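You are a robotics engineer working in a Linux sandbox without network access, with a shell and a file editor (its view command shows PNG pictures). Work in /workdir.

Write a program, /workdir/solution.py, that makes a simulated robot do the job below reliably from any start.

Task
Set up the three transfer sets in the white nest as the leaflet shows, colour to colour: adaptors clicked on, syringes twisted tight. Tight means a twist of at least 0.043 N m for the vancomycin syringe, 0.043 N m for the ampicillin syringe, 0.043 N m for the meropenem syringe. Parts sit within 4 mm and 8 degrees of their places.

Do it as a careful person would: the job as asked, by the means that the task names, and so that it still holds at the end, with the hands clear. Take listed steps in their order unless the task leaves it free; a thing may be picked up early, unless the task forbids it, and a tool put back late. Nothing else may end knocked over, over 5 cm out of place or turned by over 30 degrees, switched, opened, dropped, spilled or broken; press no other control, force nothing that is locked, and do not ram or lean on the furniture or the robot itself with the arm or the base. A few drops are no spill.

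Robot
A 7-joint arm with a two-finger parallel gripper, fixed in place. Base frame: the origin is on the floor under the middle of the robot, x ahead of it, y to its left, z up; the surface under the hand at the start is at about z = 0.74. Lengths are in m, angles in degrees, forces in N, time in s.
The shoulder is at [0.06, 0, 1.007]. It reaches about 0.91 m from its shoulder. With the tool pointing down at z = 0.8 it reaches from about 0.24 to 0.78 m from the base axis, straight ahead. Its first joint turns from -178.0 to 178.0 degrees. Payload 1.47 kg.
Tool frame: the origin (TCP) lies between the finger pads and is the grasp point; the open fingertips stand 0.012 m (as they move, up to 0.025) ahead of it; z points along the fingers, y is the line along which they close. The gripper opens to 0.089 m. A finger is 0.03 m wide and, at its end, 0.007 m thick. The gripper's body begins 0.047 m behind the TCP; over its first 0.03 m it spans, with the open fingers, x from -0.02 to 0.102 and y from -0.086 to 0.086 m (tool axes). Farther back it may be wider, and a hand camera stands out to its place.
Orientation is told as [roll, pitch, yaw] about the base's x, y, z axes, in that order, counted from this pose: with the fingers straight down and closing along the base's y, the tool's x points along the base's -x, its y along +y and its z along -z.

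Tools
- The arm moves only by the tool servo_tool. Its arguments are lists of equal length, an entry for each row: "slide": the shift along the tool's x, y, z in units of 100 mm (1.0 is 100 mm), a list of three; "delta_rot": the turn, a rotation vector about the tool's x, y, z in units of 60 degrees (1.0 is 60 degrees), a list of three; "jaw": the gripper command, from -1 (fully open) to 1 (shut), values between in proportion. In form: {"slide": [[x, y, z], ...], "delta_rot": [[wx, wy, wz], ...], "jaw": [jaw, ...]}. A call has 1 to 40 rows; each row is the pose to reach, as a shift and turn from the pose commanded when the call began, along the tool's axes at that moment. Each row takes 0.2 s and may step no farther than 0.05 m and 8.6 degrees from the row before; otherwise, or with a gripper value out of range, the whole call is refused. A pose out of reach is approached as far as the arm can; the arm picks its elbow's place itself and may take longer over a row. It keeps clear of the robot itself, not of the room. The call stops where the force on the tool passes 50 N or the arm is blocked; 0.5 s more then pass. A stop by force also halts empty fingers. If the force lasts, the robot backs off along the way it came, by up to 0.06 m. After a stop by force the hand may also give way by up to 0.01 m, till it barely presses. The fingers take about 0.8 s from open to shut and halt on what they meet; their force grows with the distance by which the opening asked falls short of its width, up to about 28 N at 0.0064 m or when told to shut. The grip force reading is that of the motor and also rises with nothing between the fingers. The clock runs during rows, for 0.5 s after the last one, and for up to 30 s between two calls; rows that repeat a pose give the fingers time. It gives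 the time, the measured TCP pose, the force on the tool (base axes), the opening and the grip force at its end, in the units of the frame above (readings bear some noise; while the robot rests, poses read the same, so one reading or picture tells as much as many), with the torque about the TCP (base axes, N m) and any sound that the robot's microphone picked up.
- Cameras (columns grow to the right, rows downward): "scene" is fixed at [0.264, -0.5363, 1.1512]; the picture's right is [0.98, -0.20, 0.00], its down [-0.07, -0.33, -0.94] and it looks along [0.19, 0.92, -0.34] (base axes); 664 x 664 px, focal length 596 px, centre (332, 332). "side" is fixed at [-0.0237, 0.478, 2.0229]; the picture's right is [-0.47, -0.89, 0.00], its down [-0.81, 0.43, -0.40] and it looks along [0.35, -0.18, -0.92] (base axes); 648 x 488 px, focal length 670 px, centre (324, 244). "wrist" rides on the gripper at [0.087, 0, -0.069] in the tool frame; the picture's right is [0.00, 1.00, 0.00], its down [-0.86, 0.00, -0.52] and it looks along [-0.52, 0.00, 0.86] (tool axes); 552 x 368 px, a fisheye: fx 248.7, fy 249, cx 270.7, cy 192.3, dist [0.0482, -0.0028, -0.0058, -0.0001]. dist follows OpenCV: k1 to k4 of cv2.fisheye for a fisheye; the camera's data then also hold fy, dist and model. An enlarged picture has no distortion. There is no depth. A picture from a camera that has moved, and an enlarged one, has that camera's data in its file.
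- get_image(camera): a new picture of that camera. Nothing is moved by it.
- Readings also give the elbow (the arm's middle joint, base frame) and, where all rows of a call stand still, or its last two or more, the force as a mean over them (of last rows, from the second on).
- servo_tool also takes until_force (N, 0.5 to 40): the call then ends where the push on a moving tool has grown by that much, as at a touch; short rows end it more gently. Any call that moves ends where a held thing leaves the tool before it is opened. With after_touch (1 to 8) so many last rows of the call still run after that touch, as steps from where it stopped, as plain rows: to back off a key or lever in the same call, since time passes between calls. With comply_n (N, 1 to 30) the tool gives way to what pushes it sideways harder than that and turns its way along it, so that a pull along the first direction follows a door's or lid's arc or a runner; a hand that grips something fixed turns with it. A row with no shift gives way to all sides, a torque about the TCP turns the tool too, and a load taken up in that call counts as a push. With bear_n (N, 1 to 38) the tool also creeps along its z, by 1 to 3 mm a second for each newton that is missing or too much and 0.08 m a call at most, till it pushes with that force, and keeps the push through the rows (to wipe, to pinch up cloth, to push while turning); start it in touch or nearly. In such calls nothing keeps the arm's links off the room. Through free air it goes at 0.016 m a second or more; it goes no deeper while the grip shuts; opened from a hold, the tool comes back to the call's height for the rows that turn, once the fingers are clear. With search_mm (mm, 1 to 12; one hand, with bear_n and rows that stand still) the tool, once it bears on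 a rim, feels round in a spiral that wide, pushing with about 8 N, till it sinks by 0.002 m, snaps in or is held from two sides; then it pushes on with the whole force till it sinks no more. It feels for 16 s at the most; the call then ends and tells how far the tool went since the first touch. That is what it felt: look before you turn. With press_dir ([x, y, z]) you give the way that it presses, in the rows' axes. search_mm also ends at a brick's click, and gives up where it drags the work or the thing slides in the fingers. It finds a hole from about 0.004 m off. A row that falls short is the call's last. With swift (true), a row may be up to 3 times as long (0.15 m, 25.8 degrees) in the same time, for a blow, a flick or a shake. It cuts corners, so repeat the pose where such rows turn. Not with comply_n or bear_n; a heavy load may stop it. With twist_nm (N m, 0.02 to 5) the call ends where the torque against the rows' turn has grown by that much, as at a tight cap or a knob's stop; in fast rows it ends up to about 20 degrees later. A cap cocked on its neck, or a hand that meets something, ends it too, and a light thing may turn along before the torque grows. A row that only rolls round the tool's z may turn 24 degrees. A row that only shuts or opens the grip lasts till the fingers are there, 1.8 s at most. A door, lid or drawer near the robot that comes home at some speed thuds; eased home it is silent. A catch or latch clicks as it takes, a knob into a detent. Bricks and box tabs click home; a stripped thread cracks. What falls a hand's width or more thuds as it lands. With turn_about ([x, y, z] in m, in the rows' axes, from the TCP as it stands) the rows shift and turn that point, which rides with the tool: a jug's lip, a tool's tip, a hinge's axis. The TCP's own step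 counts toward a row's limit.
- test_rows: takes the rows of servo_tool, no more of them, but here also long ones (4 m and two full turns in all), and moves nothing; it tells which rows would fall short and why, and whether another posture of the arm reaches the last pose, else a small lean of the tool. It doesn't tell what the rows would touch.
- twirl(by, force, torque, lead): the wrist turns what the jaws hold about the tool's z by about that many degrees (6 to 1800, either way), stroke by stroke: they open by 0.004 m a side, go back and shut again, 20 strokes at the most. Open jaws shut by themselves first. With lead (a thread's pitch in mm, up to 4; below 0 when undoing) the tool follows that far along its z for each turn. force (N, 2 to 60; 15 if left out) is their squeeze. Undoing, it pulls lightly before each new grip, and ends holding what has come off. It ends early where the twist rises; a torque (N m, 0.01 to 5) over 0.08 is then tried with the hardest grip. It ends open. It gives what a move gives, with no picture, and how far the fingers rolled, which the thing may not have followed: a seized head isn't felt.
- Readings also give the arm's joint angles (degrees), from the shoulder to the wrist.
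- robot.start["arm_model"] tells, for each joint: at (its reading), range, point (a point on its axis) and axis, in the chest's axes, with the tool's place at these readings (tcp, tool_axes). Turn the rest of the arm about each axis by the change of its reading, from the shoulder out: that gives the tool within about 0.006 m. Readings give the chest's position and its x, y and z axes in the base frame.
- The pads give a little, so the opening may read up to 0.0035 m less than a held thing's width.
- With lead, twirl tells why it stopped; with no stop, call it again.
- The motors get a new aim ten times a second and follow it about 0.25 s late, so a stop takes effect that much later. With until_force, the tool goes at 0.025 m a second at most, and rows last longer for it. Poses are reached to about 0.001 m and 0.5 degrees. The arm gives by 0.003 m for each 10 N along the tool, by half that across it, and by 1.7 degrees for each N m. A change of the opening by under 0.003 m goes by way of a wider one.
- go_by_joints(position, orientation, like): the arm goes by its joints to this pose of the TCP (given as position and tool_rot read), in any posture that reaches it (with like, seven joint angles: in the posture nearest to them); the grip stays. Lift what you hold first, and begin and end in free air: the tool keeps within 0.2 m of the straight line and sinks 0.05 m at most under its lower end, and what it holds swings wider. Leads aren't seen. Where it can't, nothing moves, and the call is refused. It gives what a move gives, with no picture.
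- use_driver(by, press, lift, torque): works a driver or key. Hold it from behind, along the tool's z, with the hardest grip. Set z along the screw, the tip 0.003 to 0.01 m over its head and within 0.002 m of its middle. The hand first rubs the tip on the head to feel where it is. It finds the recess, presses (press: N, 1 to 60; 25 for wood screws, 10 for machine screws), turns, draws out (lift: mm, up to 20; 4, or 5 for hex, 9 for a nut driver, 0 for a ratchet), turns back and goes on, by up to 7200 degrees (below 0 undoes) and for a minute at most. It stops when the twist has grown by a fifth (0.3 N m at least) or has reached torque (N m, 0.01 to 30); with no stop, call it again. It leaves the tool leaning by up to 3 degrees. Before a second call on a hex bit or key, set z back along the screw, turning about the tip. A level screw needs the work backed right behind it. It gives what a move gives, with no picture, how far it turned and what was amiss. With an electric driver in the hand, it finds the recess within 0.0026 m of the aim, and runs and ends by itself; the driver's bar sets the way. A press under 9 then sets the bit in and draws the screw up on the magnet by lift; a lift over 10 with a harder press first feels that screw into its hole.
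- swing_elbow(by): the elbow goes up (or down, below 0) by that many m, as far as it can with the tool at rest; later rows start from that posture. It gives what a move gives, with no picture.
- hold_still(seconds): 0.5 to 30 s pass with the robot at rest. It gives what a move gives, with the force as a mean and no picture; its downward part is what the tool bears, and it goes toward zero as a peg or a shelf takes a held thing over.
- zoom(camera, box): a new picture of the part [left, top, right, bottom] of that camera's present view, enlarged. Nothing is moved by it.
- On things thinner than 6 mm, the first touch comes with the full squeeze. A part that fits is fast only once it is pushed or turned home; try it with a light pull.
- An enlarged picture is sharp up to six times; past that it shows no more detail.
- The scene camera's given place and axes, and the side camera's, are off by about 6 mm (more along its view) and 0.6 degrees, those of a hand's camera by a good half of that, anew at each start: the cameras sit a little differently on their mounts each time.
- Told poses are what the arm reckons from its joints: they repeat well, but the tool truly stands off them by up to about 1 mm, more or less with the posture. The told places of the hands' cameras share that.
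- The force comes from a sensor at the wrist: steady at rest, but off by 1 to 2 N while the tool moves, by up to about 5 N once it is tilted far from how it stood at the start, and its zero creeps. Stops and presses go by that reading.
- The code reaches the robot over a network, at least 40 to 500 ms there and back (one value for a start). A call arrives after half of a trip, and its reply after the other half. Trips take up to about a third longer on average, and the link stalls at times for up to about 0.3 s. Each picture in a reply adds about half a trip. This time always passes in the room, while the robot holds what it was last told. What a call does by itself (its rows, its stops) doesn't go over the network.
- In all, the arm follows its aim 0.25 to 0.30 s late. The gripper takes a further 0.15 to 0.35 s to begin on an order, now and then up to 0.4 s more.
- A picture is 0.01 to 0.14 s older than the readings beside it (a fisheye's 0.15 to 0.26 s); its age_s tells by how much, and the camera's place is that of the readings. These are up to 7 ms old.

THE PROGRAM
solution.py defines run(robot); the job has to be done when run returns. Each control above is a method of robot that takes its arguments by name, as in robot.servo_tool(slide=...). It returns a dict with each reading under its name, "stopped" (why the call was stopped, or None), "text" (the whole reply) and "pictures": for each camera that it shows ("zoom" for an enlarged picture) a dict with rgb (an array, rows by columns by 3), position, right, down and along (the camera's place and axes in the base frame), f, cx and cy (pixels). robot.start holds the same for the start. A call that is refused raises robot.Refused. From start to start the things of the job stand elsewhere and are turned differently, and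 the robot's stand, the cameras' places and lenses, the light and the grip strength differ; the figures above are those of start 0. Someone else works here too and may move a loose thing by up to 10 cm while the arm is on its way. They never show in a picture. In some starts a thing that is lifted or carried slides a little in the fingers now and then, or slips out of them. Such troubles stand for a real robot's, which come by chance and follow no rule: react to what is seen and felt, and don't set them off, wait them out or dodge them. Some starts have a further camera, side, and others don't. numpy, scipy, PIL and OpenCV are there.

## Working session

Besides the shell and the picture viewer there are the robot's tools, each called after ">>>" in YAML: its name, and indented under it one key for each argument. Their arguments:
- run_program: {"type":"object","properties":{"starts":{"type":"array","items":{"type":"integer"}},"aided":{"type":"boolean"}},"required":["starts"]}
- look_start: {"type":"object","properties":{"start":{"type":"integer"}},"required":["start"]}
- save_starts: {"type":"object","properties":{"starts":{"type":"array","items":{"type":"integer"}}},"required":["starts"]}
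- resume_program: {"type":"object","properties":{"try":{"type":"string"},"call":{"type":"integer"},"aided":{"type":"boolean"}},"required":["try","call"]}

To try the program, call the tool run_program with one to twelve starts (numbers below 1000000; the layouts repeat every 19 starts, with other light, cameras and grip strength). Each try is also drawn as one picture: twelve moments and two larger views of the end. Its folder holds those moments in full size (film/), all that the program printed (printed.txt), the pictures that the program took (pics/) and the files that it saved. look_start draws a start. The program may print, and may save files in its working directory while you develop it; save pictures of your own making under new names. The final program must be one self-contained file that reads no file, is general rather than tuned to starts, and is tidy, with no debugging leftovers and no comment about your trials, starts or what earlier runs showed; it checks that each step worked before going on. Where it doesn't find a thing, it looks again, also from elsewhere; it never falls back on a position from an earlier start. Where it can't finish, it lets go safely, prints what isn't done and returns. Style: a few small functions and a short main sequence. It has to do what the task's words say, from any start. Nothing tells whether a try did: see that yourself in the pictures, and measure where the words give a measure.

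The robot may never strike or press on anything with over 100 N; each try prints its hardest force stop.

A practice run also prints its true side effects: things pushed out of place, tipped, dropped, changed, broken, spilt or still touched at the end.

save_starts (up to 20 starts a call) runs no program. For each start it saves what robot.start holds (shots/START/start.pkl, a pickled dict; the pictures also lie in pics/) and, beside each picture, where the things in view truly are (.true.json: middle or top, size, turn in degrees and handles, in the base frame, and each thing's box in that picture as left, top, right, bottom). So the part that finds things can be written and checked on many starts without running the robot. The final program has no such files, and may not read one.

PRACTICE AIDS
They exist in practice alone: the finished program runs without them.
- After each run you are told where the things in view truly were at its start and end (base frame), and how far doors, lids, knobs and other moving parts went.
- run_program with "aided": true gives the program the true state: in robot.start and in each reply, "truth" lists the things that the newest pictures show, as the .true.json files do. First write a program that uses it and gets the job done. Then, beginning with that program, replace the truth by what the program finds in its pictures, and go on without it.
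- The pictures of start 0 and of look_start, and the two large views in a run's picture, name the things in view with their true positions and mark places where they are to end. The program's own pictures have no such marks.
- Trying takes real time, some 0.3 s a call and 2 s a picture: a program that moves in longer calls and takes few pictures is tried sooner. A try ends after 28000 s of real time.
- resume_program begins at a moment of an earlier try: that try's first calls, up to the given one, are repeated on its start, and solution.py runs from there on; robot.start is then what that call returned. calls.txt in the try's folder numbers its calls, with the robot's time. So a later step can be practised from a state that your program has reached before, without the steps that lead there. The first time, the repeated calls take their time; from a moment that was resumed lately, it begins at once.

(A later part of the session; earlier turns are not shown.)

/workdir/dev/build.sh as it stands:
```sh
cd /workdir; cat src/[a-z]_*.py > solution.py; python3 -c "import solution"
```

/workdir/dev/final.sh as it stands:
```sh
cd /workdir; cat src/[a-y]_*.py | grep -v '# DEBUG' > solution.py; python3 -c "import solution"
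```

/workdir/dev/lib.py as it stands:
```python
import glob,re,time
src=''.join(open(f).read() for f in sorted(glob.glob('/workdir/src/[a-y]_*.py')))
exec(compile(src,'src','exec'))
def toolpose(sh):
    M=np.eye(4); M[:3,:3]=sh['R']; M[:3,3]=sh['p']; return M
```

```bash
cd /workdir; cat src/f_look.py; cat src/c_fit.py
```

```text
# ---------------------------------------------------------------- looking

PARTS = list(itertools.product(KINDS, range(3)))
SURE = 0.45


def name(key):
    return f"{COLOURS[key[1]]} {key[0]}"


class Eyes(Bench):
    """Keeps the picture of the bench up to date with the cameras."""

    def __init__(self, robot):
        super().__init__(Arm(robot))
        self.robot, self.white, self.wide, self.mount = robot, None, None, np.zeros(6)
        self.doubts, self.unsure = collections.defaultdict(list), []

    def view(self, picture, tool, opening):
        return View(picture | {"position": apply(tool, self.arm.lens)[0]}, self.white, self.mount, tool, opening)

    def close_up(self, points, margin=18):
        """An enlarged wrist view that takes in these points, and so many pixels round them."""
        arm, size = self.arm, self.wide.rgb.shape[1::-1]
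        arm.rest()
        at = self.wide.project(apply(self.wide.tool @ np.linalg.inv(arm.tool), points))
        box = np.concatenate([np.clip(at.min(0) - margin, 0, np.subtract(size, 40)), np.clip(at.max(0) + margin, 40, size)])
        return self.view(self.robot.zoom(camera="wrist", box=box.astype(int).tolist())["pictures"]["zoom"], arm.tool, arm.opening)

    def view_of(self, key, where, margin=18):
        return self.close_up(apply(where, part_points(key[0])), margin)

    def view_of_nest(self, load=()):
        """A view of the nest, leaving out what the parts in it and the points of `load` hide."""
        nest = self.fixtures["nest"]
        covers = [apply(where, part_points(key[0]) * [1.1, 1.1, 1]) for key, where in self.parts.items() if self.in_nest(key)]
        return self.close_up(apply(nest, grid([-112, 0, 112], [-39, 39], [31]) * MM), 10).without(covers + list(load))

    def look_round(self, point, count, distance, look, ignore=()):
        """What `look` gives from each of several sides of a point."""
        self.arm.grip(0.06)
        seen = []
        for tool in self.vantages(point, count, distance, ignore):
            self.travel(tool)
            seen.append(look())
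        return seen

    def work_bearings(self, attempt):
        """Directions from the shoulder that span the work, as the fixed camera shows it; wider at later attempts."""
        picture = self.robot.get_image(camera="scene")["pictures"]["scene"]
        views = [View(picture, table_colour([picture]), np.zeros(6))]
        nest = self.fixtures["nest"] if "nest" in self.fixtures else find_fixture("nest", views)
        board = self.fixtures["board"] if "board" in self.fixtures else find_fixture("board", views, nest)
        if nest is None or board is None or attempt % 2 and len(self.fixtures) < 3:
            ends = bearing(self.ground[0] - SHOULDER) + np.array([-80, 80])
        else:
            ends = bearing(np.array([nest, board])[:, :3, 3] - SHOULDER)
            ends += np.sign(ends[1] - ends[0]) * (np.array([-5, 25]) + np.array([-1, 1]) * (0, 7, 20, 35)[attempt % 4])
        ends = ends.clip(*JOINT_LIMITS[0] + [2, -2])
        return np.linspace(*ends, max(4, int(np.ptp(ends) / 24) + 1))

    def overview(self, bearings):
        """Wide wrist views from three arcs over the table."""
        arm, shots = self.arm, []
        if abs(bearings[-1] - arm.joints[0]) < abs(bearings[0] - arm.joints[0]):
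            bearings = bearings[::-1]
        for radius, slant, angles in ((0.43, 50, bearings), (0.5, 20, bearings[::-1]), (0.36, 8, bearings)):
            for angle in angles:
                tool = pose(SHOULDER + radius * heading(angle) + 1.06 * UP, z=angle, x=180, y=slant)
                if not arm.solve(tool[None])[1][0]:
                    continue
                self.travel(tool)
                arm.grip(0)
                arm.rest()
                shots.append((self.robot.get_image(camera="wrist")["pictures"]["wrist"], arm.tool, arm.opening))
        if self.white is None:
            self.white = table_colour([shot[0] for shot in shots])
        self.wide = self.view(*shots[0])
        return [self.view(*shot).without_cloths() for shot in shots]

    def measure_nest(self, hand):
        """Measure the nest from three sides; the first time, that also shows how the camera sits on the hand."""
        rough, first = self.fixtures["nest"], not self.mount.any()
        views = self.look_round(rough[:3, 3] + 0.031 * UP, 3, 0.16 if first else 0.24, self.view_of_nest)
        nest = fit("nest", rough, views, (8, 8, 0, 0, 0, 3), hand=hand) if first else seek_nest(rough, views, [8])
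        print("   nest support", round(edge_support("nest", nest, views), 2))  # DEBUG
        if edge_support("nest", nest, views) < (0.7 if first else SURE):
            self.mount *= not first
            raise Trouble("the nest is not where it seemed to be")
        self.move_nest(nest)

    def track_nest(self, views):
        """Follow the nest if it has been nudged."""
        before = self.fixtures["nest"]
        nest = seek_nest(before, views, [5])
        votes, former = edge_votes("nest", nest, views), edge_votes("nest", before, views)
        print("   nest votes", round(votes.sum()), round(former.sum()), len(votes), ((nest - before)[:2, 3] / MM).round(1))  # DEBUG
        if (0.5 - votes).sum() > 20:
            raise Trouble("the nest has moved")
        if (votes - 0.7).sum() > 20 and votes.mean() > former.mean() + 0.25:
            self.move_nest(nest)

    def find_loose(self, views):
        """Find the parts that are not known to be in the nest."""
        self.parts = {key: where for key, where in self.parts.items() if self.is_home(key)}

        def free(points):
            gaps = [fixture_distance(kind, self.fixtures[kind], points) for kind in ("nest", "leaflet")]
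            return np.minimum.reduce(gaps + [part_distance(key[0], w, points) for key, w in self.parts.items()]) > 0.006

        self.parts |= find_parts([key for key in PARTS if key not in self.parts], views, free, self.fixtures["nest"], self.doubts)

    def review(self, key):
        """Find out, from the top down, how much of a set is in the nest up to this part."""
        keys = [(kind, key[1]) for kind in KINDS[:KINDS.index(key[0]) + 1]]
        self.parts |= {key: self.home(key) for key in keys}
        points = np.concatenate([apply(self.parts[key], part_points(key[0])) for key in keys])
        views = self.look_round(anchor(key[0], self.parts[key]), 2, 0.11, lambda: self.close_up(points), self.stack(key[1]))
        for key in keys[::-1]:
            self.parts[key], backing = measure_part(key, self.home(key), views, 3)
            print("   review", key, round(backing, 2))  # DEBUG
            if backing > SURE and self.in_nest(key):
                return {key: self.parts[key]}
            del self.parts[key]
        return {}

    def survey(self, attempt, troubled):
        """Find the fixtures and the parts; `troubled` is the part that was being worked on, if any."""
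        views = self.overview(self.work_bearings(attempt))
        found = {kind: find_fixture(kind, views) for kind in ("board", "leaflet", "nest")}
        if "nest" in self.fixtures and found["nest"] is not None:
            self.move_nest(found["nest"])
        self.fixtures |= {kind: where for kind, where in found.items() if where is not None}
        if len(self.fixtures) < 3:
            raise Trouble("the nest, the board or the leaflet was not found")
        self.find_loose(views)
        self.measure_nest(views[::2])
        topmost = self.review(troubled) if troubled else {}
        self.find_loose(views)
        self.parts |= topmost
        self.unsure = [key for key, where in self.parts.items() if lean(where) > 20 and not self.in_nest(key)]
        if len(self.ground) == 1:
            self.ground += [where[:3, 3] for where in self.parts.values()]
            self.ground += [p for where in self.fixtures.values() for p in apply(where, grid([-0.1, 0.1], [-0.04, 0.04], [0]))]

    def inspect(self, key):
        """Look at a part from two sides and measure it, and the nest too if the part is in there."""
        rough, nested = self.parts[key], self.in_nest(key)
        for margin, needed in ((18, SURE), (70, 0.85 * SURE)):
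            views, nest_views = zip(*self.look_round(
                anchor(key[0], rough), 2, 0.11, lambda: (self.view_of(key, rough, margin), nested and self.view_of_nest()),
                self.stack(key[1]) if nested else [key]))
            if nested:
                self.track_nest(nest_views)
            where, backing = measure_part(key, rough, views)
            print("   backing", key, round(backing, 2))  # DEBUG
            if backing > needed:
                self.parts[key] = where
                return list(views)
        self.doubts[key].append(anchor(key[0], self.parts.pop(key)))
        raise Trouble(f"the {name(key)} is not where it was thought to be")

# ---------------------------------------------------------------- measuring things by their edges

# Edges of the round parts: circles as (height, radius) and flanks as (from, to, radius).
CIRCLES = {"vial": [(72.1, 10.1), (73.3, 4.5), (64.6, 10.1), (47.8, 21.1), (34.6, 21)],
           "adaptor": [(0.6, 14.5), (14.2, 14.5), (16.5, 7.6), (28.3, 7.5), (36, 3.8)],
           "syringe": [(113.7, 10.7), (95.4, 10.7), (73.2, 10.6)]}
FLANK_LINES = {"vial": [(64, 73, 10), (10, 47, 21)],
               "adaptor": [(0, 14, 14.6), (17, 29, 7.5)],
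               "syringe": [(14, 96, 10.5)]}
FLANGE = 99.3

# Circles (height, radius) on the parts that have the set's colour, and circles that have no colour.
COLOURED = {"vial": [(73.2, 7), (68.5, 10.2)], "adaptor": [(4, 14.7), (10, 14.7), (17.2, 10.5)],
            "syringe": [(77, 10.7), (92, 10.7)]}
PLAIN = {"vial": [(73.2, 2.5), (61, 13.5)], "adaptor": [(23, 7.7), (29.2, 5.7), (33, 4.1), (37.2, 2)],
         "syringe": [(114.2, 7), (60, 10.7)]}


def circle(centre, radius):
    angles = np.linspace(0, 360, int(3 * radius) + 8, endpoint=False)
    return np.hstack([ring(radius, 0, angles) + centre, heading(angles + 90)])


def circles(table):
    return [circle(height * UP, radius) for height, radius in table]


def line(start, end):
    start, end = np.array(start, float), np.array(end, float)
    points = np.linspace(start, end, int(np.linalg.norm(end - start) / 2) + 2)[1:-1]
    return np.hstack([points, 0 * points + unit(end - start)])


def rectangle(centre, length, width):
    corners = np.array([(-1, -1, 0), (1, -1, 0), (1, 1, 0), (-1, 1, 0)]) * [length / 2, width / 2, 0] + centre
    return [line(corners[i - 1], corners[i]) for i in range(4)]


FIXED_EDGES = {
    "nest": [circle(hole, 21.7) for hole in HOLES] + rectangle((0, 0, 31), 223.8, 78)
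            + [edge for x in HOLES[:, 0] for edge in rectangle((x, -28, 31), 62.2, 15.8)],
    "shut fingers": [line((12, side * y0, z0), (12, side * y1, z1)) for side in (-1, 1) for y0, z0, y1, z1 in
                     [(6.33, 9, 6.33, 26), (12.32, -6, 12.32, 8), (6.5, 8.7, 12.5, 8.7), (1, 26.8, 6, 26.8)]],
}


def shown(kind, where, view, curves):
    """The points of a thing's curves that a view shows, and their tangents, in the thing's frame."""
    curves = np.concatenate(curves)
    if kind in KINDS:
        eye = apply(np.linalg.inv(where), view.eye[None])[0] / MM
        ray = curves[:, None, :3] + unit(eye - curves[:, :3])[:, None] * np.arange(2, 90, 1.5)[:, None]
        inside = np.hypot(ray[..., 0], ray[..., 1]) < np.interp(ray[..., 2], *np.array(PROFILE[kind]).T, 0, 0) - 0.3
        if kind == "syringe":
            inside |= (np.abs(ray - 98.2 * UP) < [18, 10.5, 1]).all(-1)
        curves = curves[~inside.any(1)]
    if kind != "shut fingers":
        curves = curves[view.maps[view.pixels(apply(where, curves[:, :3] * MM)) + (SEEN,)] > 0]
    return curves[:, :3] * MM, curves[:, 3:]


def outline(kind, where, view, flange):
    """A thing's edge points in its own frame, their pixels, and the pixel steps for a metre across the edges."""
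    if kind in KINDS:
        eye = apply(np.linalg.inv(where), view.eye[None])[0] / MM
        curves = circles(CIRCLES[kind]) + rectangle(FLANGE * UP, 36.3, 21.3) * (flange and kind == "syringe")
        for low, high, radius in FLANK_LINES[kind]:
            graze = np.degrees(np.arccos(min(radius / np.hypot(*eye[:2]), 1)))
            curves += [line(p + low * UP, p + high * UP) for p in ring(radius, 0, bearing(eye) + np.array([graze, -graze]))]
    local, tangent = shown(kind, where, view, curves if kind in KINDS else FIXED_EDGES[kind])
    points = apply(where, local)
    at = view.project(points)
    normal = unit(view.project(apply(where, local + 0.1 * MM * tangent)) - at)[:, ::-1] * [1, -1]
    return local, at, normal * view.camera["f"] / np.linalg.norm(points - view.eye, axis=1)[:, None]


def contrast(view, spots, step):
    """How much the picture changes over these spots, from a step before them to a step after."""
    if not len(spots):
        return spots[..., 0]
    before, after = (cv2.remap(view.rgb, (spots + way * step).astype(np.float32), None, cv2.INTER_LINEAR,
                               borderMode=cv2.BORDER_REPLICATE) for way in (-1, 1))
    change = (after - before) / (0.4 + (after + before).mean(2, keepdims=True) / 2)
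    return np.linalg.norm(3 * change - 2.4 * change.mean(2, keepdims=True), axis=2)


def match_edges(kind, where, view, reach, flange=True):
    """For each edge point: the strongest edge in the picture within `reach` across it."""
    local, at, across = outline(kind, where, view, flange)
    offsets = np.linspace(-reach, reach, 41)
    strength = contrast(view, at[:, None] + across[:, None] * offsets[:, None], 1.2 * unit(across)[:, None])
    best = (strength * np.exp(-(offsets / reach) ** 2)).argmax(1)
    weight = ramp(strength[np.arange(len(best)), best] - strength.min(1), 0.025, 0.15)
    return local, at + across * offsets[best, None], across / (across ** 2).sum(1, keepdims=True), weight


def edge_votes(kind, where, views):
    """For each edge point: near 1 if the picture changes across it and not along it, about 0 by chance."""
    votes = []
    for view in views:
        _, at, across = outline(kind, where, view, True)
        along = across[:, None, ::-1] * [1, -1]
        spots = at[:, None] + along * np.linspace(-0.6, 0.6, 5)[:, None] * MM
        over, beside = ((contrast(view, spots, 0.45 * MM * step) ** 2).mean(1) for step in (across[:, None], along))
        votes.append((over - beside) / (over + beside + 0.03 ** 2))
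    return np.concatenate(votes)


def edge_support(kind, where, views):
    votes = edge_votes(kind, where, views)
    return votes.sum() / (max(len(votes), 90 * len(views)) + 10)


def colour_support(kind, colour, where, views):
    """The lesser of two shares: of a part's coloured points, and of its plain points, that look so."""
    shares = []
    for table, wanted in ((COLOURED, 255), (PLAIN, 0)):
        points = [apply(where, shown(kind, where, view, circles(table[kind]))[0]) for view in views]
        values = np.concatenate([view.maps[view.pixels(p) + (colour,)] for view, p in zip(views, points)])
        shares.append(1 - np.abs(values / 255 - wanted / 255).sum() / (len(values) + 6))
    return min(shares)


def support(key, where, views):
    """How well the edges and the colours in the views bear out a part at this pose."""
    return edge_support(key[0], where, views) * ramp(colour_support(*key, where, views), 0.15, 0.35)


def fit(kind, where, views, freedom, about=None, flange=True, hand=None):
    """The pose that lays a thing's outline on the edges in the views.

    `freedom` tells how far it may shift along (mm) and turn about the axes of the frame `about`.
    With `hand`, views of the shut fingers, the camera's mount is corrected too; as the views then
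    disagree at first, the thing is sought in each of them alone.
    """
    about = where if about is None else about
    scale = np.concatenate([np.array(freedom[:3]) * MM, np.radians(freedom[3:])])

    def sights(x):
        change = pose(x[:3] * scale[:3])
        change[:3, :3] = Rotation.from_rotvec(x[3:6] * scale[3:]).as_matrix()
        now = about @ change @ np.linalg.inv(about) @ where
        if hand:
            views[0].mount[:] = x[6:] * np.repeat([0.003, 0.006], 3)
        fingers = [("shut fingers", view.tool, view) for view in hand] if hand and reach < 0.0028 else []
        return [(kind, now, view) for view in views] + fingers

    def misses(x):
        return np.concatenate([((view.project(apply(now, local)) - target) * across).sum(1)
                               for (_, now, view), (local, target, across, _) in zip(sights(x), matches)])

    x = np.zeros(12 if hand else 6)
    matches = hand and [match_edges(kind, seek_nest(where, [view], (9, 17), 5), view, MM) for view in views]
    for reach in np.array([8, 6, 4] * (kind == "nest") + [3, 2.5, 2, 1.5, 1, 1]) * MM:
        if not hand or reach < 0.005:
            matches = [match_edges(*sight, reach, flange) for sight in sights(x)]
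        weight = np.concatenate([m[3] for m in matches])
        for _ in range(2):
            trust = np.sqrt(weight / (1 + (misses(x) / (0.3 * reach)) ** 2)) / (0.8 * MM)
            x = least_squares(lambda y: np.concatenate([misses(y) * trust, y]), x, max_nfev=3).x
    return sights(x)[0][1]


def seek_nest(rough, views, distances, rise=0):
    """The best fit of the nest from a rough pose and from poses at these distances (mm) round it."""
    shifts = np.concatenate([[0 * UP]] + [ring(distance, 0, ROUND) for distance in distances]) * MM
    fits = [fit("nest", rough @ pose(shift), views, (distances[0], distances[0], rise, 0, 0, distances[0] / 3)) for shift in shifts]
    return max(fits, key=lambda where: edge_votes("nest", where, views).sum())


def with_flange(where, views):
    """A syringe's pose, turned so that its x lies along the finger flange."""
    def strength(turned):
        matches = [match_edges("syringe", turned, view, 0.8 * MM) for view in views]
        return np.concatenate([weight[local[:, 2] == FLANGE * MM] for local, _, _, weight in matches] + [[0]]).mean()

    return max((where @ pose(z=angle) for angle in range(0, 180, 5)), key=strength)


def refit(key, starts, views, freedom, about=None):
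    """The best of the fits from several starting poses, and its support."""
    fits = [fit(key[0], start, views, freedom, start @ pose(ANCHOR[key[0]] * MM * UP) if about is None else about)
            for start in starts]
    return max(((where, support(key, where, views)) for where in fits), key=lambda pair: pair[1])


def grain(view, point):
    """The picture's gradients near a point as complex numbers: the angle doubled, the size 1 on a clean edge."""
    gradient = cv2.Sobel(view.rgb, -1, 1, 0) + 1j * cv2.Sobel(view.rgb, -1, 0, 1)
    square, power = (gradient ** 2).sum(2), (np.abs(gradient) ** 2).sum(2)
    pixels = MM * view.camera["f"] / np.linalg.norm(point - view.eye)
    blurred = cv2.GaussianBlur(np.dstack([square.real, square.imag, power]), (0, 0), 1.2 * pixels)
    return (blurred[..., 0] + 1j * blurred[..., 1]) / (blurred[..., 2] + 0.02 / pixels ** 2) * (view.maps[..., SEEN] > 0)


def flank_agreement(kind, guesses, views, grains):
    """How well the flanks of each guess (foot, axis) run along edges in the views."""
    low, high, radius = np.array(FLANK_LINES[kind][kind == "vial"]) * MM
    middle = guesses[:, None, :3] + np.linspace(low, high, 9)[:, None] * guesses[:, None, 3:]
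    total = 0
    for (view, field), side in itertools.product(zip(views, grains), (-radius, radius)):
        flank = middle + side * unit(np.cross(guesses[:, 3:], view.eye - guesses[:, :3]))[:, None]
        way = unit(view.project(flank[:, -1]) - view.project(flank[:, 0])) @ [1, -1j]
        total -= (field[view.pixels(flank)].mean(1) * way ** 2).real
    return total / (2 * len(views))


def measure_part(key, rough, views, attempts=16):
    """A part's exact pose from close views, and its support; the search widens until the part is found."""
    kind, height = key[0], ANCHOR[key[0]] * MM
    grains = [grain(view, anchor(kind, rough)) for view in views]

    def score(guesses):
        return agreement(*key, by_foot(kind, guesses), views) + 0.7 * flank_agreement(kind, by_foot(kind, guesses), views, grains)

    best, spread = (rough, -1), np.repeat([0.002, 0.05], 3)
    for attempt in range(attempts):
        guess = np.concatenate([anchor(kind, rough), rough[:3, 2]])
        if attempt:
            guesses = guess + RANDOM.normal(size=(4500, 6)) * spread * min(attempt, 6)
            if attempt % 2 == 0:
                guesses[:, 3:] = unit(RANDOM.normal(size=(4500, 3)))
                guesses[:, :3] += RANDOM.random((4500, 1)) * (kind == "vial") * 0.03 * (guesses[:, 3:] - rough[:3, 2])
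            guess = best_guess(score, guesses, spread, 4)[1]
            guess += RANDOM.normal(size=6) * spread * (attempt // 4) / 2
        if attempt % 4 == 1 and unit(guess[3:])[2] > 0.9:
            guess[3:] = UP
        start = part_pose(*by_foot(kind, guess[None]).reshape(2, 3))
        start = fit(kind, start, views, (4, 4, 4, 10, 10, 0), start @ pose(height * UP), flange=False)
        if kind == "syringe":
            start = with_flange(start, views)
        either_way = [start, start @ pose(15 * MM * UP, x=180)] if kind == "adaptor" and lean(start) > 30 else [start]
        best = max(best, refit(key, either_way, views, (3, 3, 3, 8, 8, 8 * (kind == "syringe"))), key=lambda pair: pair[1])
        if best[1] > (0.72 if attempt < 3 else 0.62):
            break
    return best


def measure_held(key, tool, held, views):
    """A held part's pose in the tool's frame: as before, unless it has slid or swung between the pads.

    A slide does not show where the camera looks along the part.
    """
    where, slant, spin = tool @ held, pitch(held), 2 * (key[0] == "syringe")
    middle, pads = (tool @ pose(point, y=slant) for point in (centre(key[0], held), 0.012 * UP))
    side_on = abs(unit(views[0].eye - middle[:3, 3]) @ where[:3, 2]) < 0.95
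    sliding, swinging = (0.2, 0.3, 3 * side_on, 0.5, 0.4, spin), (1, 0.3, 0.7 * side_on, 0.5, 4, spin)
    slid = [where @ pose(slide * MM * UP) for slide in (range(-21, 16, 3) if side_on else [0])]
    swung = [pivot @ pose(y=turn) @ np.linalg.inv(pivot) @ where for pivot in (middle, pads) for turn in range(-40, 41, 5)]
    best, backing = refit(key, [where], views, sliding, middle)
    for starts, freedom, gain in ((slid, sliding, 0.05), (swung, swinging, 0.15)):
        if backing < 0.78:
            other, value = refit(key, starts, views, freedom, middle)
            if value > backing + gain:
                best, backing = refit(key, [other], views, freedom, middle)
    print("   in hand", round(backing, 2), ((best - where)[:3, 3] / MM).round(1), round(pitch(np.linalg.inv(tool) @ best) - slant, 1))  # DEBUG
    return np.linalg.inv(tool) @ best if backing > 0.35 else held
```

```bash
cd /workdir; cat src/b_find.py; cat dev/sim4.py
```

```text
# ---------------------------------------------------------------- pictures

BOARD, BRIGHT, DARK, CREAM, SEEN, OWN = 3, 4, 5, 6, 7, 8


class View:
    """One picture: its camera, maps of its colours, and where the hand hides the scene."""

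    def __init__(self, picture, white, mount, tool=None, opening=None):
        self.camera = {key: value for key, value in picture.items() if key != "rgb"}
        self.axes = np.array([picture["right"], picture["down"], picture["along"]])
        self.eye, self.mount, self.tool = np.array(picture["position"]), mount, tool
        self.rgb = cv2.GaussianBlur((picture["rgb"] / white).astype(np.float32), (0, 0), 0.6)
        red, green, blue = np.log(self.rgb + 0.1).transpose(2, 0, 1)
        a, b, light = red - green, blue - green, np.log(self.rgb.mean(2) + 0.01)
        glare = 0.25 * ramp(light, -0.05, 0.1) * ramp(b - a, 0.2, 0.35) * (b > 0)
        seen = self.unhidden(opening, light < -0.8)
        maps = [ramp(b + glare, 0.14, 0.26) * ramp(b + 0.5 * a + glare, 0.07, 0.14) * ramp(a, 0.15, 0.05),
                ramp(np.minimum(-a, -b), 0.1, 0.26), ramp(a, 0.2, 0.5),
                ramp(np.hypot(a + 0.24, b - 0.16), 0.17, 0.09), ramp(light, 0.03, 0.25), ramp(light, -0.15, -0.45),
                ramp(a - b, 0.03, 0.07) * ramp(np.hypot(a, b), 0.2, 0.14) * ramp(light, -0.1, 0.1), seen]
        self.maps = np.dstack([(255 * m * seen).astype(np.uint8) for m in maps])

    def project(self, points):
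        """Pixel columns and rows of points; the mount corrects the camera's given place."""
        turn = Rotation.from_rotvec(self.mount[3:]).as_matrix() @ self.axes
        v = points @ turn.T.astype(points.dtype) + (self.mount[:3] - turn @ self.eye).astype(points.dtype)
        x, y, z, c = v[..., 0], v[..., 1], v[..., 2], self.camera
        if c.get("model") == "fisheye":
            across = np.sqrt(x * x + y * y) + 1e-9
            angle = np.minimum(np.arctan2(across, z), 1.5)
            square, k = angle * angle, c["dist"]
            scale = angle * (1 + square * (k[0] + square * (k[1] + square * (k[2] + square * k[3])))) / across
        else:
            scale = 1 / np.maximum(z, 0.005)
        return np.stack([c["cx"] - 0.5 + c["f"] * scale * x, c["cy"] - 0.5 + c.get("fy", c["f"]) * scale * y], -1)

    def unhidden(self, opening, black):
        seen = np.zeros(black.shape, np.uint8)
        seen[2:-2, 2:-2] = 1
        inside = seen.copy()
        if self.camera.get("model") == "fisheye":
            rows, columns = np.indices(seen.shape)
            seen[np.hypot(columns - self.camera["cx"], rows - self.camera["cy"]) > 265] = 0
        if self.tool is not None:
            margin = 1.5 if self.mount.any() else 4
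            for i, (low, high) in enumerate(hand_boxes(opening)[:9]):
                points = apply(self.tool, box_points(np.array(low) - margin, np.array(high) + margin, 15))
                cv2.fillConvexPoly(inside if i < 8 else seen, cv2.convexHull(self.project(points).astype(np.int32)), 0)
        return seen & (inside | (cv2.dilate(black.astype(np.uint8), np.ones((5, 5), np.uint8)) == 0))

    def without_cloths(self):
        """Leave out patches of colour that are far too large for a part."""
        for colour in range(3):
            patch = (self.maps[..., colour] > 60).astype(np.uint8)
            patch = cv2.morphologyEx(cv2.medianBlur(patch, 7), cv2.MORPH_OPEN, np.ones((29, 29), np.uint8))
            self.maps[cv2.dilate(patch, np.ones((25, 25), np.uint8)) > 0, colour] = 0
        return self

    def without(self, things, channels=slice(None)):
        """Leave out what is covered by things, each given by its points."""
        cover = np.zeros(self.maps.shape[:2], np.uint8)
        for points in things:
            cv2.fillConvexPoly(cover, cv2.convexHull(self.project(points).clip(-9999, 9999).astype(np.int32)), 1)
        self.maps[cover > 0, channels] = 0
        return self

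    def pixels(self, points):
        """Indices of the pixels that show these points; points out of view land on the unseen border."""
        height, width = self.maps.shape[:2]
        at = self.project(points.astype(np.float32)) + 0.5
        return np.clip(at[..., 1], 0, height - 1).astype(int), np.clip(at[..., 0], 0, width - 1).astype(int)


def table_colour(pictures):
    middles = [p["rgb"][len(p["rgb"]) // 8:, 120:-120][::4, ::4].reshape(-1, 3) for p in pictures]
    pixels = np.concatenate(middles)
    return np.median(pixels[pixels.mean(1) > 0.6 * np.median(pixels.mean(1))], 0)


# ---------------------------------------------------------------- finding things by their colours

ANY, SIDE, TOP = 0, 1, 2
FAN, ROUND, FLANKS = (-50, -25, 0, 25, 50), range(0, 360, 60), (-90, 90)
HOLES = np.array([(-75, 6, 31), (0, 6, 31), (75, 6, 31)])


def leaflet_face(across, up):
    """Points of the leaflet's sloping front, by their place across it and their height."""
    points = grid(across, [0], up)
    return points + np.outer(points[:, 2], [0, 0.505, 0]) - [0, 96.5, 0]


# What a thing looks like: (points, map, weight, from where they show). A negative weight expects
# the colour to be absent. On round parts, x points toward the camera.
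MARKS = {
    "vial": [(ring(7.5, 73, ROUND), OWN, 0.35, TOP), (ring(10, 68, FAN), OWN, 0.3, SIDE), (ring(21, 40, FAN), OWN, 0.5, SIDE),
             (ring(17, 55, FAN), OWN, -0.3, ANY), (ring(15, 70, (-90, 90, -120, 120)), OWN, -0.3, ANY),
             (ring(21, 20, FAN), OWN, -0.2, SIDE), (ring(27, 40, FLANKS), OWN, -0.2, ANY)],
    "adaptor": [(ring(11.5, 16, (-90, -45, 0, 45, 90)), OWN, 0.5, TOP), (ring(14, 8, (-65, -30, 0, 30, 65)), OWN, 0.5, SIDE),
                (ring(3, 29, ROUND), OWN, -0.4, TOP), (ring(20, 8, FLANKS), OWN, -0.3, ANY), (ring(19, -3, FAN), OWN, -0.3, ANY),
                (ring(2, 30, ROUND), DARK, -0.1, ANY)],
    "syringe": [(ring(10.5, 78, FAN), OWN, 0.45, SIDE), (ring(10.5, 86, FAN), OWN, 0.35, SIDE), (ring(16, 82, FLANKS), OWN, -0.4, ANY),
                (ring(10.5, 60, FAN), OWN, -0.3, SIDE), (ring(5, 113, ROUND), OWN, -0.3, ANY), (ring(5, 113, ROUND), BRIGHT, 0.3, TOP),
                (ring(4, 18, ROUND), DARK, 0.25, SIDE), (ring(17, 18, FLANKS), DARK, -0.2, SIDE)],
    "nest": [(grid([x - 26, x - 13, x, x + 13, x + 26], [-33, -23], [31]), i, 0.4, ANY) for i, x in enumerate(HOLES[:, 0])]
            + [(grid([x - 25, x, x + 25], [-43, -14], [31]), i, -0.3, ANY) for i, x in enumerate(HOLES[:, 0])]
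            + [(grid([-105, -37, 37, 105], [-12, 10, 32], [31]), BRIGHT, 0.2, ANY)],
    "board": [(grid(range(-100, 101, 25), [-80, -40, 0, 40, 92], [6]), BOARD, 0.8, ANY), (grid([-100, 100], [-92], [6]), BOARD, 0.2, ANY),
              (grid([-115, 115], range(-90, 61, 30), [3]), BOARD, -0.5, ANY), (grid(range(-90, 91, 30), [-108, 108], [3]), BOARD, -0.5, ANY),
              (grid(range(-50, 51, 10), [-91], [6]), BOARD, -0.15, ANY)],
    "leaflet": [(leaflet_face([-202, 202], range(15, 260, 30)), CREAM, 0.5, ANY), (leaflet_face(range(-180, 181, 40), [6, 130]), CREAM, 0.5, ANY),
                (leaflet_face([-219, 219], range(60, 260, 30)), CREAM, -0.5, ANY),
                (grid(range(-180, 181, 40), [-105], [0]), CREAM, -0.5, ANY)],
}
ANCHOR = {"vial": 69, "adaptor": 9, "syringe": 82}


def agreement(kind, colour, guesses, views):
    """How well each guess (origin, then axis of a part or x direction of a flat thing) suits the views."""
    points = (np.concatenate([m[0] for m in MARKS[kind]]) * MM).astype(np.float32)
    channel, weight, facing = np.concatenate([[(c, w / len(p), f)] * len(p) for p, c, w, f in MARKS[kind]]).T
    channel = np.where(channel == OWN, colour, channel).astype(int)
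    origin, axis = guesses[:, :3], unit(guesses[:, 3:])
    total, possible = 0, 0
    for view in views:
        if kind in KINDS:
            ray = unit(view.eye - origin - ANCHOR[kind] * MM * axis)
            end_on = (ray * axis).sum(1)
            front = unit(ray - end_on[:, None] * axis)
            frame = np.stack([front, np.cross(axis, front), axis], 1)
            shows = np.stack([1 + 0 * end_on, ramp(np.abs(end_on), 0.96, 0.8), ramp(end_on, 0, 0.5)], 1)[:, facing.astype(int)]
        else:
            frame, shows = np.stack([axis, np.cross(UP, axis), UP + 0 * axis], 1), 1
        rows, columns = view.pixels(origin[:, None] + points @ frame)
        total += (view.maps[rows, columns, channel] * shows) @ weight
        possible += (view.maps[rows, columns, SEEN] * shows) @ np.maximum(weight, 0)
    return total / (possible + 25 * len(views))


def best_guess(score, guesses, spread, starts=5):
    """The best of the guesses after a random climb from each of the few most promising ones."""
    if not len(guesses):
        return -1, None
    values = np.concatenate([score(guesses[i:i + 1500]) for i in range(0, len(guesses), 1500)])
    found = []
    for _ in range(starts):
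        guess = guesses[values.argmax()]
        values[(np.abs(guesses - guess) / (spread + 1e-3)).max(1) < 3] = -9
        for step in range(8):
            tries = guess + RANDOM.normal(size=(60, 6)) * spread * 0.8 ** step
            guess = tries[np.argsort(score(tries))[-6:]].mean(0)
        found.append((score(guess[None])[0], guess))
    return max(found, key=lambda pair: pair[0])


def colour_shares(points, views):
    """For each point and map, the share of the views that show that colour at or beside the point."""
    total = np.zeros((len(points), SEEN + 1), np.float32)
    for view in views:
        rows, columns = view.pixels(points)
        total += cv2.dilate(view.maps, np.ones((5, 5), np.uint8))[rows, columns]
    return total / (total[:, SEEN:] + 25 * len(views))


def table_points(step):
    points = grid(np.arange(-0.9, 1.1, step), np.arange(-1, 1, step), [TABLE])
    distance = np.linalg.norm((points - SHOULDER)[:, :2], axis=1)
    return points[(distance > 0.22) & (distance < 1.02)]


def pairs(first, second):
    return np.hstack([np.repeat(first, len(second), 0), np.tile(second, (len(first), 1))])


def find_fixture(kind, views, beside=None):
    """The pose of the nest, the board or the leaflet, or None; `beside` is the pose of a neighbour."""
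    channel, spot, step = {"nest": (1, (0, -28, 31), 0.008), "board": (BOARD, (0, 0, 6), 0.025),
                           "leaflet": (CREAM, leaflet_face([0], [130])[0], 0.035)}[kind]
    points = table_points(step)
    if beside is not None:
        points = points[np.linalg.norm(points - beside[:3, 3], axis=1) < 0.55]
    shares = colour_shares(points + spot[2] * MM * UP, views)[:, channel]
    guesses = pairs(points[shares > 0.35], heading(np.arange(0, 360, 10.0)))
    guesses[:, :3] -= spot[1] * MM * np.cross(UP, guesses[:, 3:])
    if kind == "leaflet":
        guesses = guesses[(np.cross(UP, guesses[:, 3:]) * unit(guesses[:, :3] * [1, 1, 0])).sum(1) > 0]
    spread = np.array([step / 2, step / 2, 0, 0.07, 0.07, 0])
    value, guess = best_guess(lambda g: agreement(kind, 0, g, views), guesses, spread, 8)
    print(kind, round(float(value), 2))  # DEBUG
    return pose(guess[:3], z=bearing(guess[3:])) if value > 0.25 else None


def part_pose(foot, axis):
    matrix = pose(foot)
    matrix[:3, :3] = Rotation.align_vectors([axis], [UP])[0].as_matrix()
    return matrix


def by_foot(kind, guesses):
    """Guesses given by a part's coloured spot and its axis, as foot and axis."""
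    axis = unit(guesses[:, 3:])
    return np.hstack([guesses[:, :3] - ANCHOR[kind] * MM * axis, axis])


def find_part(kind, colour, spots, views, nest, doubts):
    """The score and pose of the part that best explains one of these coloured spots.

    It has to rest on the table or on the nest, and counts less at a place where it was sought in vain.
    """
    def afloat(guesses):
        height = lowest(kind, guesses[:, :3], guesses[:, 3:]) - TABLE
        on_nest = fixture_distance("nest", nest, guesses[:, :3] * [1, 1, 0] + TABLE * UP) < 0.01
        return np.maximum.reduce([-0.004 - height, height - 0.01 - 0.025 * on_nest, 0 * height])

    def score(guesses):
        trust = 0.6 ** sum(np.linalg.norm(guesses[:, :3] - spot, axis=1) < 0.02 for spot in doubts)
        guesses = by_foot(kind, guesses)
        return trust * (agreement(kind, colour, guesses, views) - 0.08 * ramp(guesses[:, 5], 1, 0.7)) - 30 * afloat(guesses)

    tipped = [np.sin(tilt) * heading(np.arange(0, 360, 20.0)) + np.cos(tilt) * UP for tilt in np.radians([30, 60, 90] + [115] * (kind == "adaptor"))]
    found = []
    for axes in (UP[None], np.concatenate(tipped)):
        guesses = pairs(spots, axes)
        guesses = guesses[afloat(by_foot(kind, guesses)) < 0.001]
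        guesses = RANDOM.permutation(guesses)[:12000]
        found.append(best_guess(score, guesses, np.array([0.003] * 3 + [0.12 if len(axes) > 1 else 0.04] * 3), 3))
    value, guess = max(found, key=lambda pair: pair[0])
    if guess is not None and unit(guess[3:])[2] > 0.99:
        guess[3:] = UP
    return value, None if guess is None else part_pose(*by_foot(kind, guess[None]).reshape(2, 3))


def explain(keys, spots, views, nest, doubts):
    """The total score and the poses of the parts that together best explain spots of their colour."""
    best = 0, {}
    options = [find_part(*key, spots, views, nest, doubts[key]) + (key,) for key in keys]
    for value, where, key in sorted(options, key=lambda option: -option[0]):
        if value > 0.1 and best[0] < 0.55 * len(keys):
            print(*key, round(float(value), 2), len(spots))  # DEBUG
            others, left = [other for other in keys if other != key], spots[part_distance(key[0], where, spots) > 0.015]
            total, found = explain(others, left, views, nest, doubts)
            best = max(best, (total + value, found | {key: where}), key=lambda pair: pair[0])
    return best


def find_parts(wanted, views, free, nest, doubts):
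    """Poses of the wanted (kind, colour) parts; `free` tells which points are not in known things."""
    for view, colour in itertools.product(views, range(3)):
        view.without([apply(nest, grid(HOLES[colour, 0] + [-33, 33], [-38, -18], [31]) * MM)], colour)
    floor = table_points(0.006)
    floor = floor[colour_shares(floor, views)[:, SEEN] > 0.6]
    layers = [floor + height * UP for height in np.arange(0.008, 0.11, 0.006)]
    points = np.concatenate(layers)
    shares = np.concatenate([colour_shares(layer, views)[:, :3] for layer in layers])
    found = {}
    for colour in range(3):
        spots = points[shares[:, colour] > 0.25]
        found |= explain([key for key in wanted if key[1] == colour], spots[free(spots)], views, nest, doubts)[1]
    return found


def part_distance(kind, where, points):
    """How far points are outside a part."""
    local = apply(np.linalg.inv(where), points)
    return np.minimum.reduce([cylinder_distance(local, *cylinder) for cylinder in np.array(CYLINDERS[kind]) * MM])


def cylinder_distance(local, low, high, radius):
    across = np.hypot(local[..., 0], local[..., 1]) - radius
    along = np.abs(local[..., 2] - (low + high) / 2) - (high - low) / 2
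    return np.hypot(np.maximum(across, 0), np.maximum(along, 0)) + np.minimum(np.maximum(across, along), 0)


def fixture_distance(kind, where, points):
    """How far points are outside the nest, the board with its rings and sleeves, or the leaflet."""
    local = apply(np.linalg.inv(where), points)
    x, y, z = np.moveaxis(local / MM, -1, 0)
    if kind == "nest":
        return np.maximum.reduce([np.abs(x) - 115, np.abs(y) - 42, z - 31]) * MM
    if kind == "leaflet":
        return np.maximum.reduce([np.abs(x) - 210, 0.451 * z - 0.893 * (y + 96.5), y - 97, z - 265]) * MM
    column = np.abs(np.abs(x) - 37.5) - 37.5
    return np.minimum.reduce([np.maximum.reduce([np.abs(x) - 107.5, np.abs(y) - 100, z - 6]),
                              np.maximum(np.hypot(column, y - 72) - 14, z - 46),
                              np.maximum(np.abs(np.hypot(column, y) - 24) - 2, z - 12)]) * MM

from sim import *
def drop(n,seed):
    rng=np.random.default_rng(seed); J=make(n); kind=KINDS[seed%2]; key=(kind,int(rng.integers(3)))
    for k in PARTS:
        if KINDS.index(k[0])<KINDS.index(kind) or (k[0]==kind and k!=key and rng.random()<0.5):
            J.parts[k]=J.home(k); J.done.add(k); J.fastened[k]=3
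    J.parts.pop(key); N=J.fixtures['nest']
    for _ in range(3000):
        p=apply(N,np.array([[rng.uniform(-.105,.105),rng.uniform(-.035,.035),0]]))[0]; t={'vial':rng.choice([90,90,0]),'adaptor':rng.choice([116,116,0])}[kind]
        W=pose(z=rng.uniform(0,360),y=t)@pose(z=90); W[:3,3]=p*[1,1,0]-centre(kind,W)*[1,1,0]
        W[2,3]+=TABLE+0.031-lowest(kind,W[:3,3],W[:3,2])
        if J.clearance(apply(W,part_points(kind))+0.001*UP).min()>-0.002 and min(np.linalg.norm((p-J.hole(c))[:2]) for c in range(3))>0.02: break
    J.parts[key]=W
    def work():
        while J.steps<30 and not all(J.is_home((kind,c)) for c in range(3)):
            J.current,J.steps=J.next_part(),J.steps+1; J.advance(J.current)
        if all(J.is_home((kind,c)) for c in range(3)): J.done=set(PARTS)
    J.work=work
    go(J,f'{n} {seed} {key} at {apply(np.linalg.inv(N),centre(kind,W)[None])[0,:2]} lean {t}')
if __name__=='__main__':
    for seed in range(int(sys.argv[1]),int(sys.argv[2])): drop(sorted(L)[seed//2%len(L)],seed)
```

```bash
cd /workdir/dev; export OMP_NUM_THREADS=1 OPENBLAS_NUM_THREADS=1; sh build.sh; cat sim.py | head -70; nproc; timeout 500 python3 sim.py 1 3 2>&1 | tail -20
```

```text
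from lib import *
import lib,pickle,sys
np.set_printoptions(precision=3,suppress=True,linewidth=200)
LOG=[]
lib.print=lambda *a:None
lib.refit=lambda key,starts,*a,**k:(starts[0],1)
lib.support=lambda *a:1
lib.edge_votes=lambda *a:np.ones(100)
lib.fit=lambda k,w,*a,**kw:w
class Robot:
    Refused=KeyError
    def __init__(s,n): s.start=pickle.load(open(f'/workdir/shots/{n}/start.pkl','rb'))
    def hold_still(s,**k): return s.start
class FakeArm(Arm):
    def rest(s): pass
    def at(s,goal):
        q,ok=s.solve(goal[None]); s.tool=goal.copy(); s.joints=q[0]
        if not ok[0] and (np.linalg.norm(s.forward(q)[0][0,:3,3]-goal[:3,3])>0.003 or abs(q[0,6])>172): LOG.append('!reach')
    def move(s,goal,step=0,until_force=0):
        s.at(shifted(goal,0.013*UP) if until_force==3 else goal)
    def swing(s,goal,j): s.at(goal); s.swings+=1
    def grip(s,o): s.opening=o or s.job.next_width
    def press(s,goals,force,sink=0,**k):
        for g in goals[::3]: s.at(g)
        s.at(shifted(goals[-1],-0.0055*UP*(force==22))); return {'heard':'snap'}
    def unload(s): pass
lib.Arm=FakeArm
class Sim(Job):
    def view_of(s,*a): pass
    def view_of_nest(s,*a): pass
    def check_hold(s): return False
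    def inspect(s,key):
        for t in s.vantages(anchor(key[0],s.parts[key]),2,0.11,s.stack(key[1]) if s.in_nest(key) else [key]): s.arm.opening=0.06; s.travel(t)
        return []
    def close_on(s,key,tool,width):
        s.next_width=width; Job.close_on(s,key,tool,width)
    def take(s,key,g,v): LOG.append(f'{key[0][0]}{key[1]}:{180-lean(g.held):.0f}'); return Job.take(s,key,g,v)
    def park(s,*a): Job.park(s,*a); LOG.append('park')
    def stroke(s,arc,f):
        k=s.key; a=s.turned[k]; Job.stroke(s,arc,f); LOG.append(f'~{s.turned[k]-a:.0f}'); return 0.1*(s.turned[k]>450)
L=pickle.load(open('/workdir/dev/layouts.pk','rb'))
def make(n):
    J=Sim(Robot(n)); J.arm.job=J; J.arm.swings=0; J.arm.reply={"stopped":None}; J.turn=collections.Counter(); J.fixtures,J.parts=dict(L[n][0]),dict(L[n][1])
    for k,w in J.parts.items():
        if lean(w)<8: J.parts[k]=pose(w[:3,3],z=bearing(w[:3,0]))
        low=lowest(k[0],J.parts[k][:3,3],J.parts[k][:3,2]); J.parts[k]=shifted(J.parts[k],(np.clip(low,TABLE,TABLE+0.006)-low)*UP)
    J.ground+=[w[:3,3] for w in J.parts.values()]+[p for w in J.fixtures.values() for p in apply(w,grid([-0.1,0.1],[-0.04,0.04],[0]))]
    J.arm.at(pose(SHOULDER+0.4*heading(bearing(J.fixtures['nest'][:3,3]-SHOULDER))+1.06*UP,z=bearing(J.fixtures['nest'][:3,3]-SHOULDER),x=180))
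    return J
def go(J,tag):
    LOG.clear(); t0=time.time(); res='ok'
    try: J.work(); res='ok' if len(J.done)==9 else 'STEPS'
    except Trouble as e: res='TROUBLE '+str(e)
    print(tag,res,f'{time.time()-t0:.0f}s',J.arm.swings,' '.join(LOG)[:260],flush=True)
if __name__=='__main__':
    for n in map(int,sys.argv[1:]): go(make(n),n)
1
1 ok 32s 91 v0:0 v1:0 v2:0 a0:0 a1:10 a2:0 s0:10 ~124 ~41 !reach ~154 ~26 !reach ~154 ~26 s1:10 ~109 ~71 ~94 ~86 ~94 ~86 s2:0 ~135 ~180 ~180
3 ok 28s 86 v1:15 v2:30 v0:60 a1:0 a2:0 a0:0 s0:0 ~105 ~180 ~180 ~180 s2:0 ~120 ~180 ~180 ~180 s1:0 ~135 ~180 ~180
```

```bash
cd /workdir; cp -r src dev/src_v9; sh dev/final.sh; grep -n "DEBUG\|print(\|open(\|truth\|traceback\|_log" solution.py; wc -l solution.py; python3 -m pyflakes solution.py 2>&1 | head
```

```text
1570:            print(f"Looking again: {trouble}.")
1573:    print("Not done: " + ", ".join(left) if left else "All three sets are fitted and tight.")
1573 solution.py
python3.13: No module named pyflakes
```

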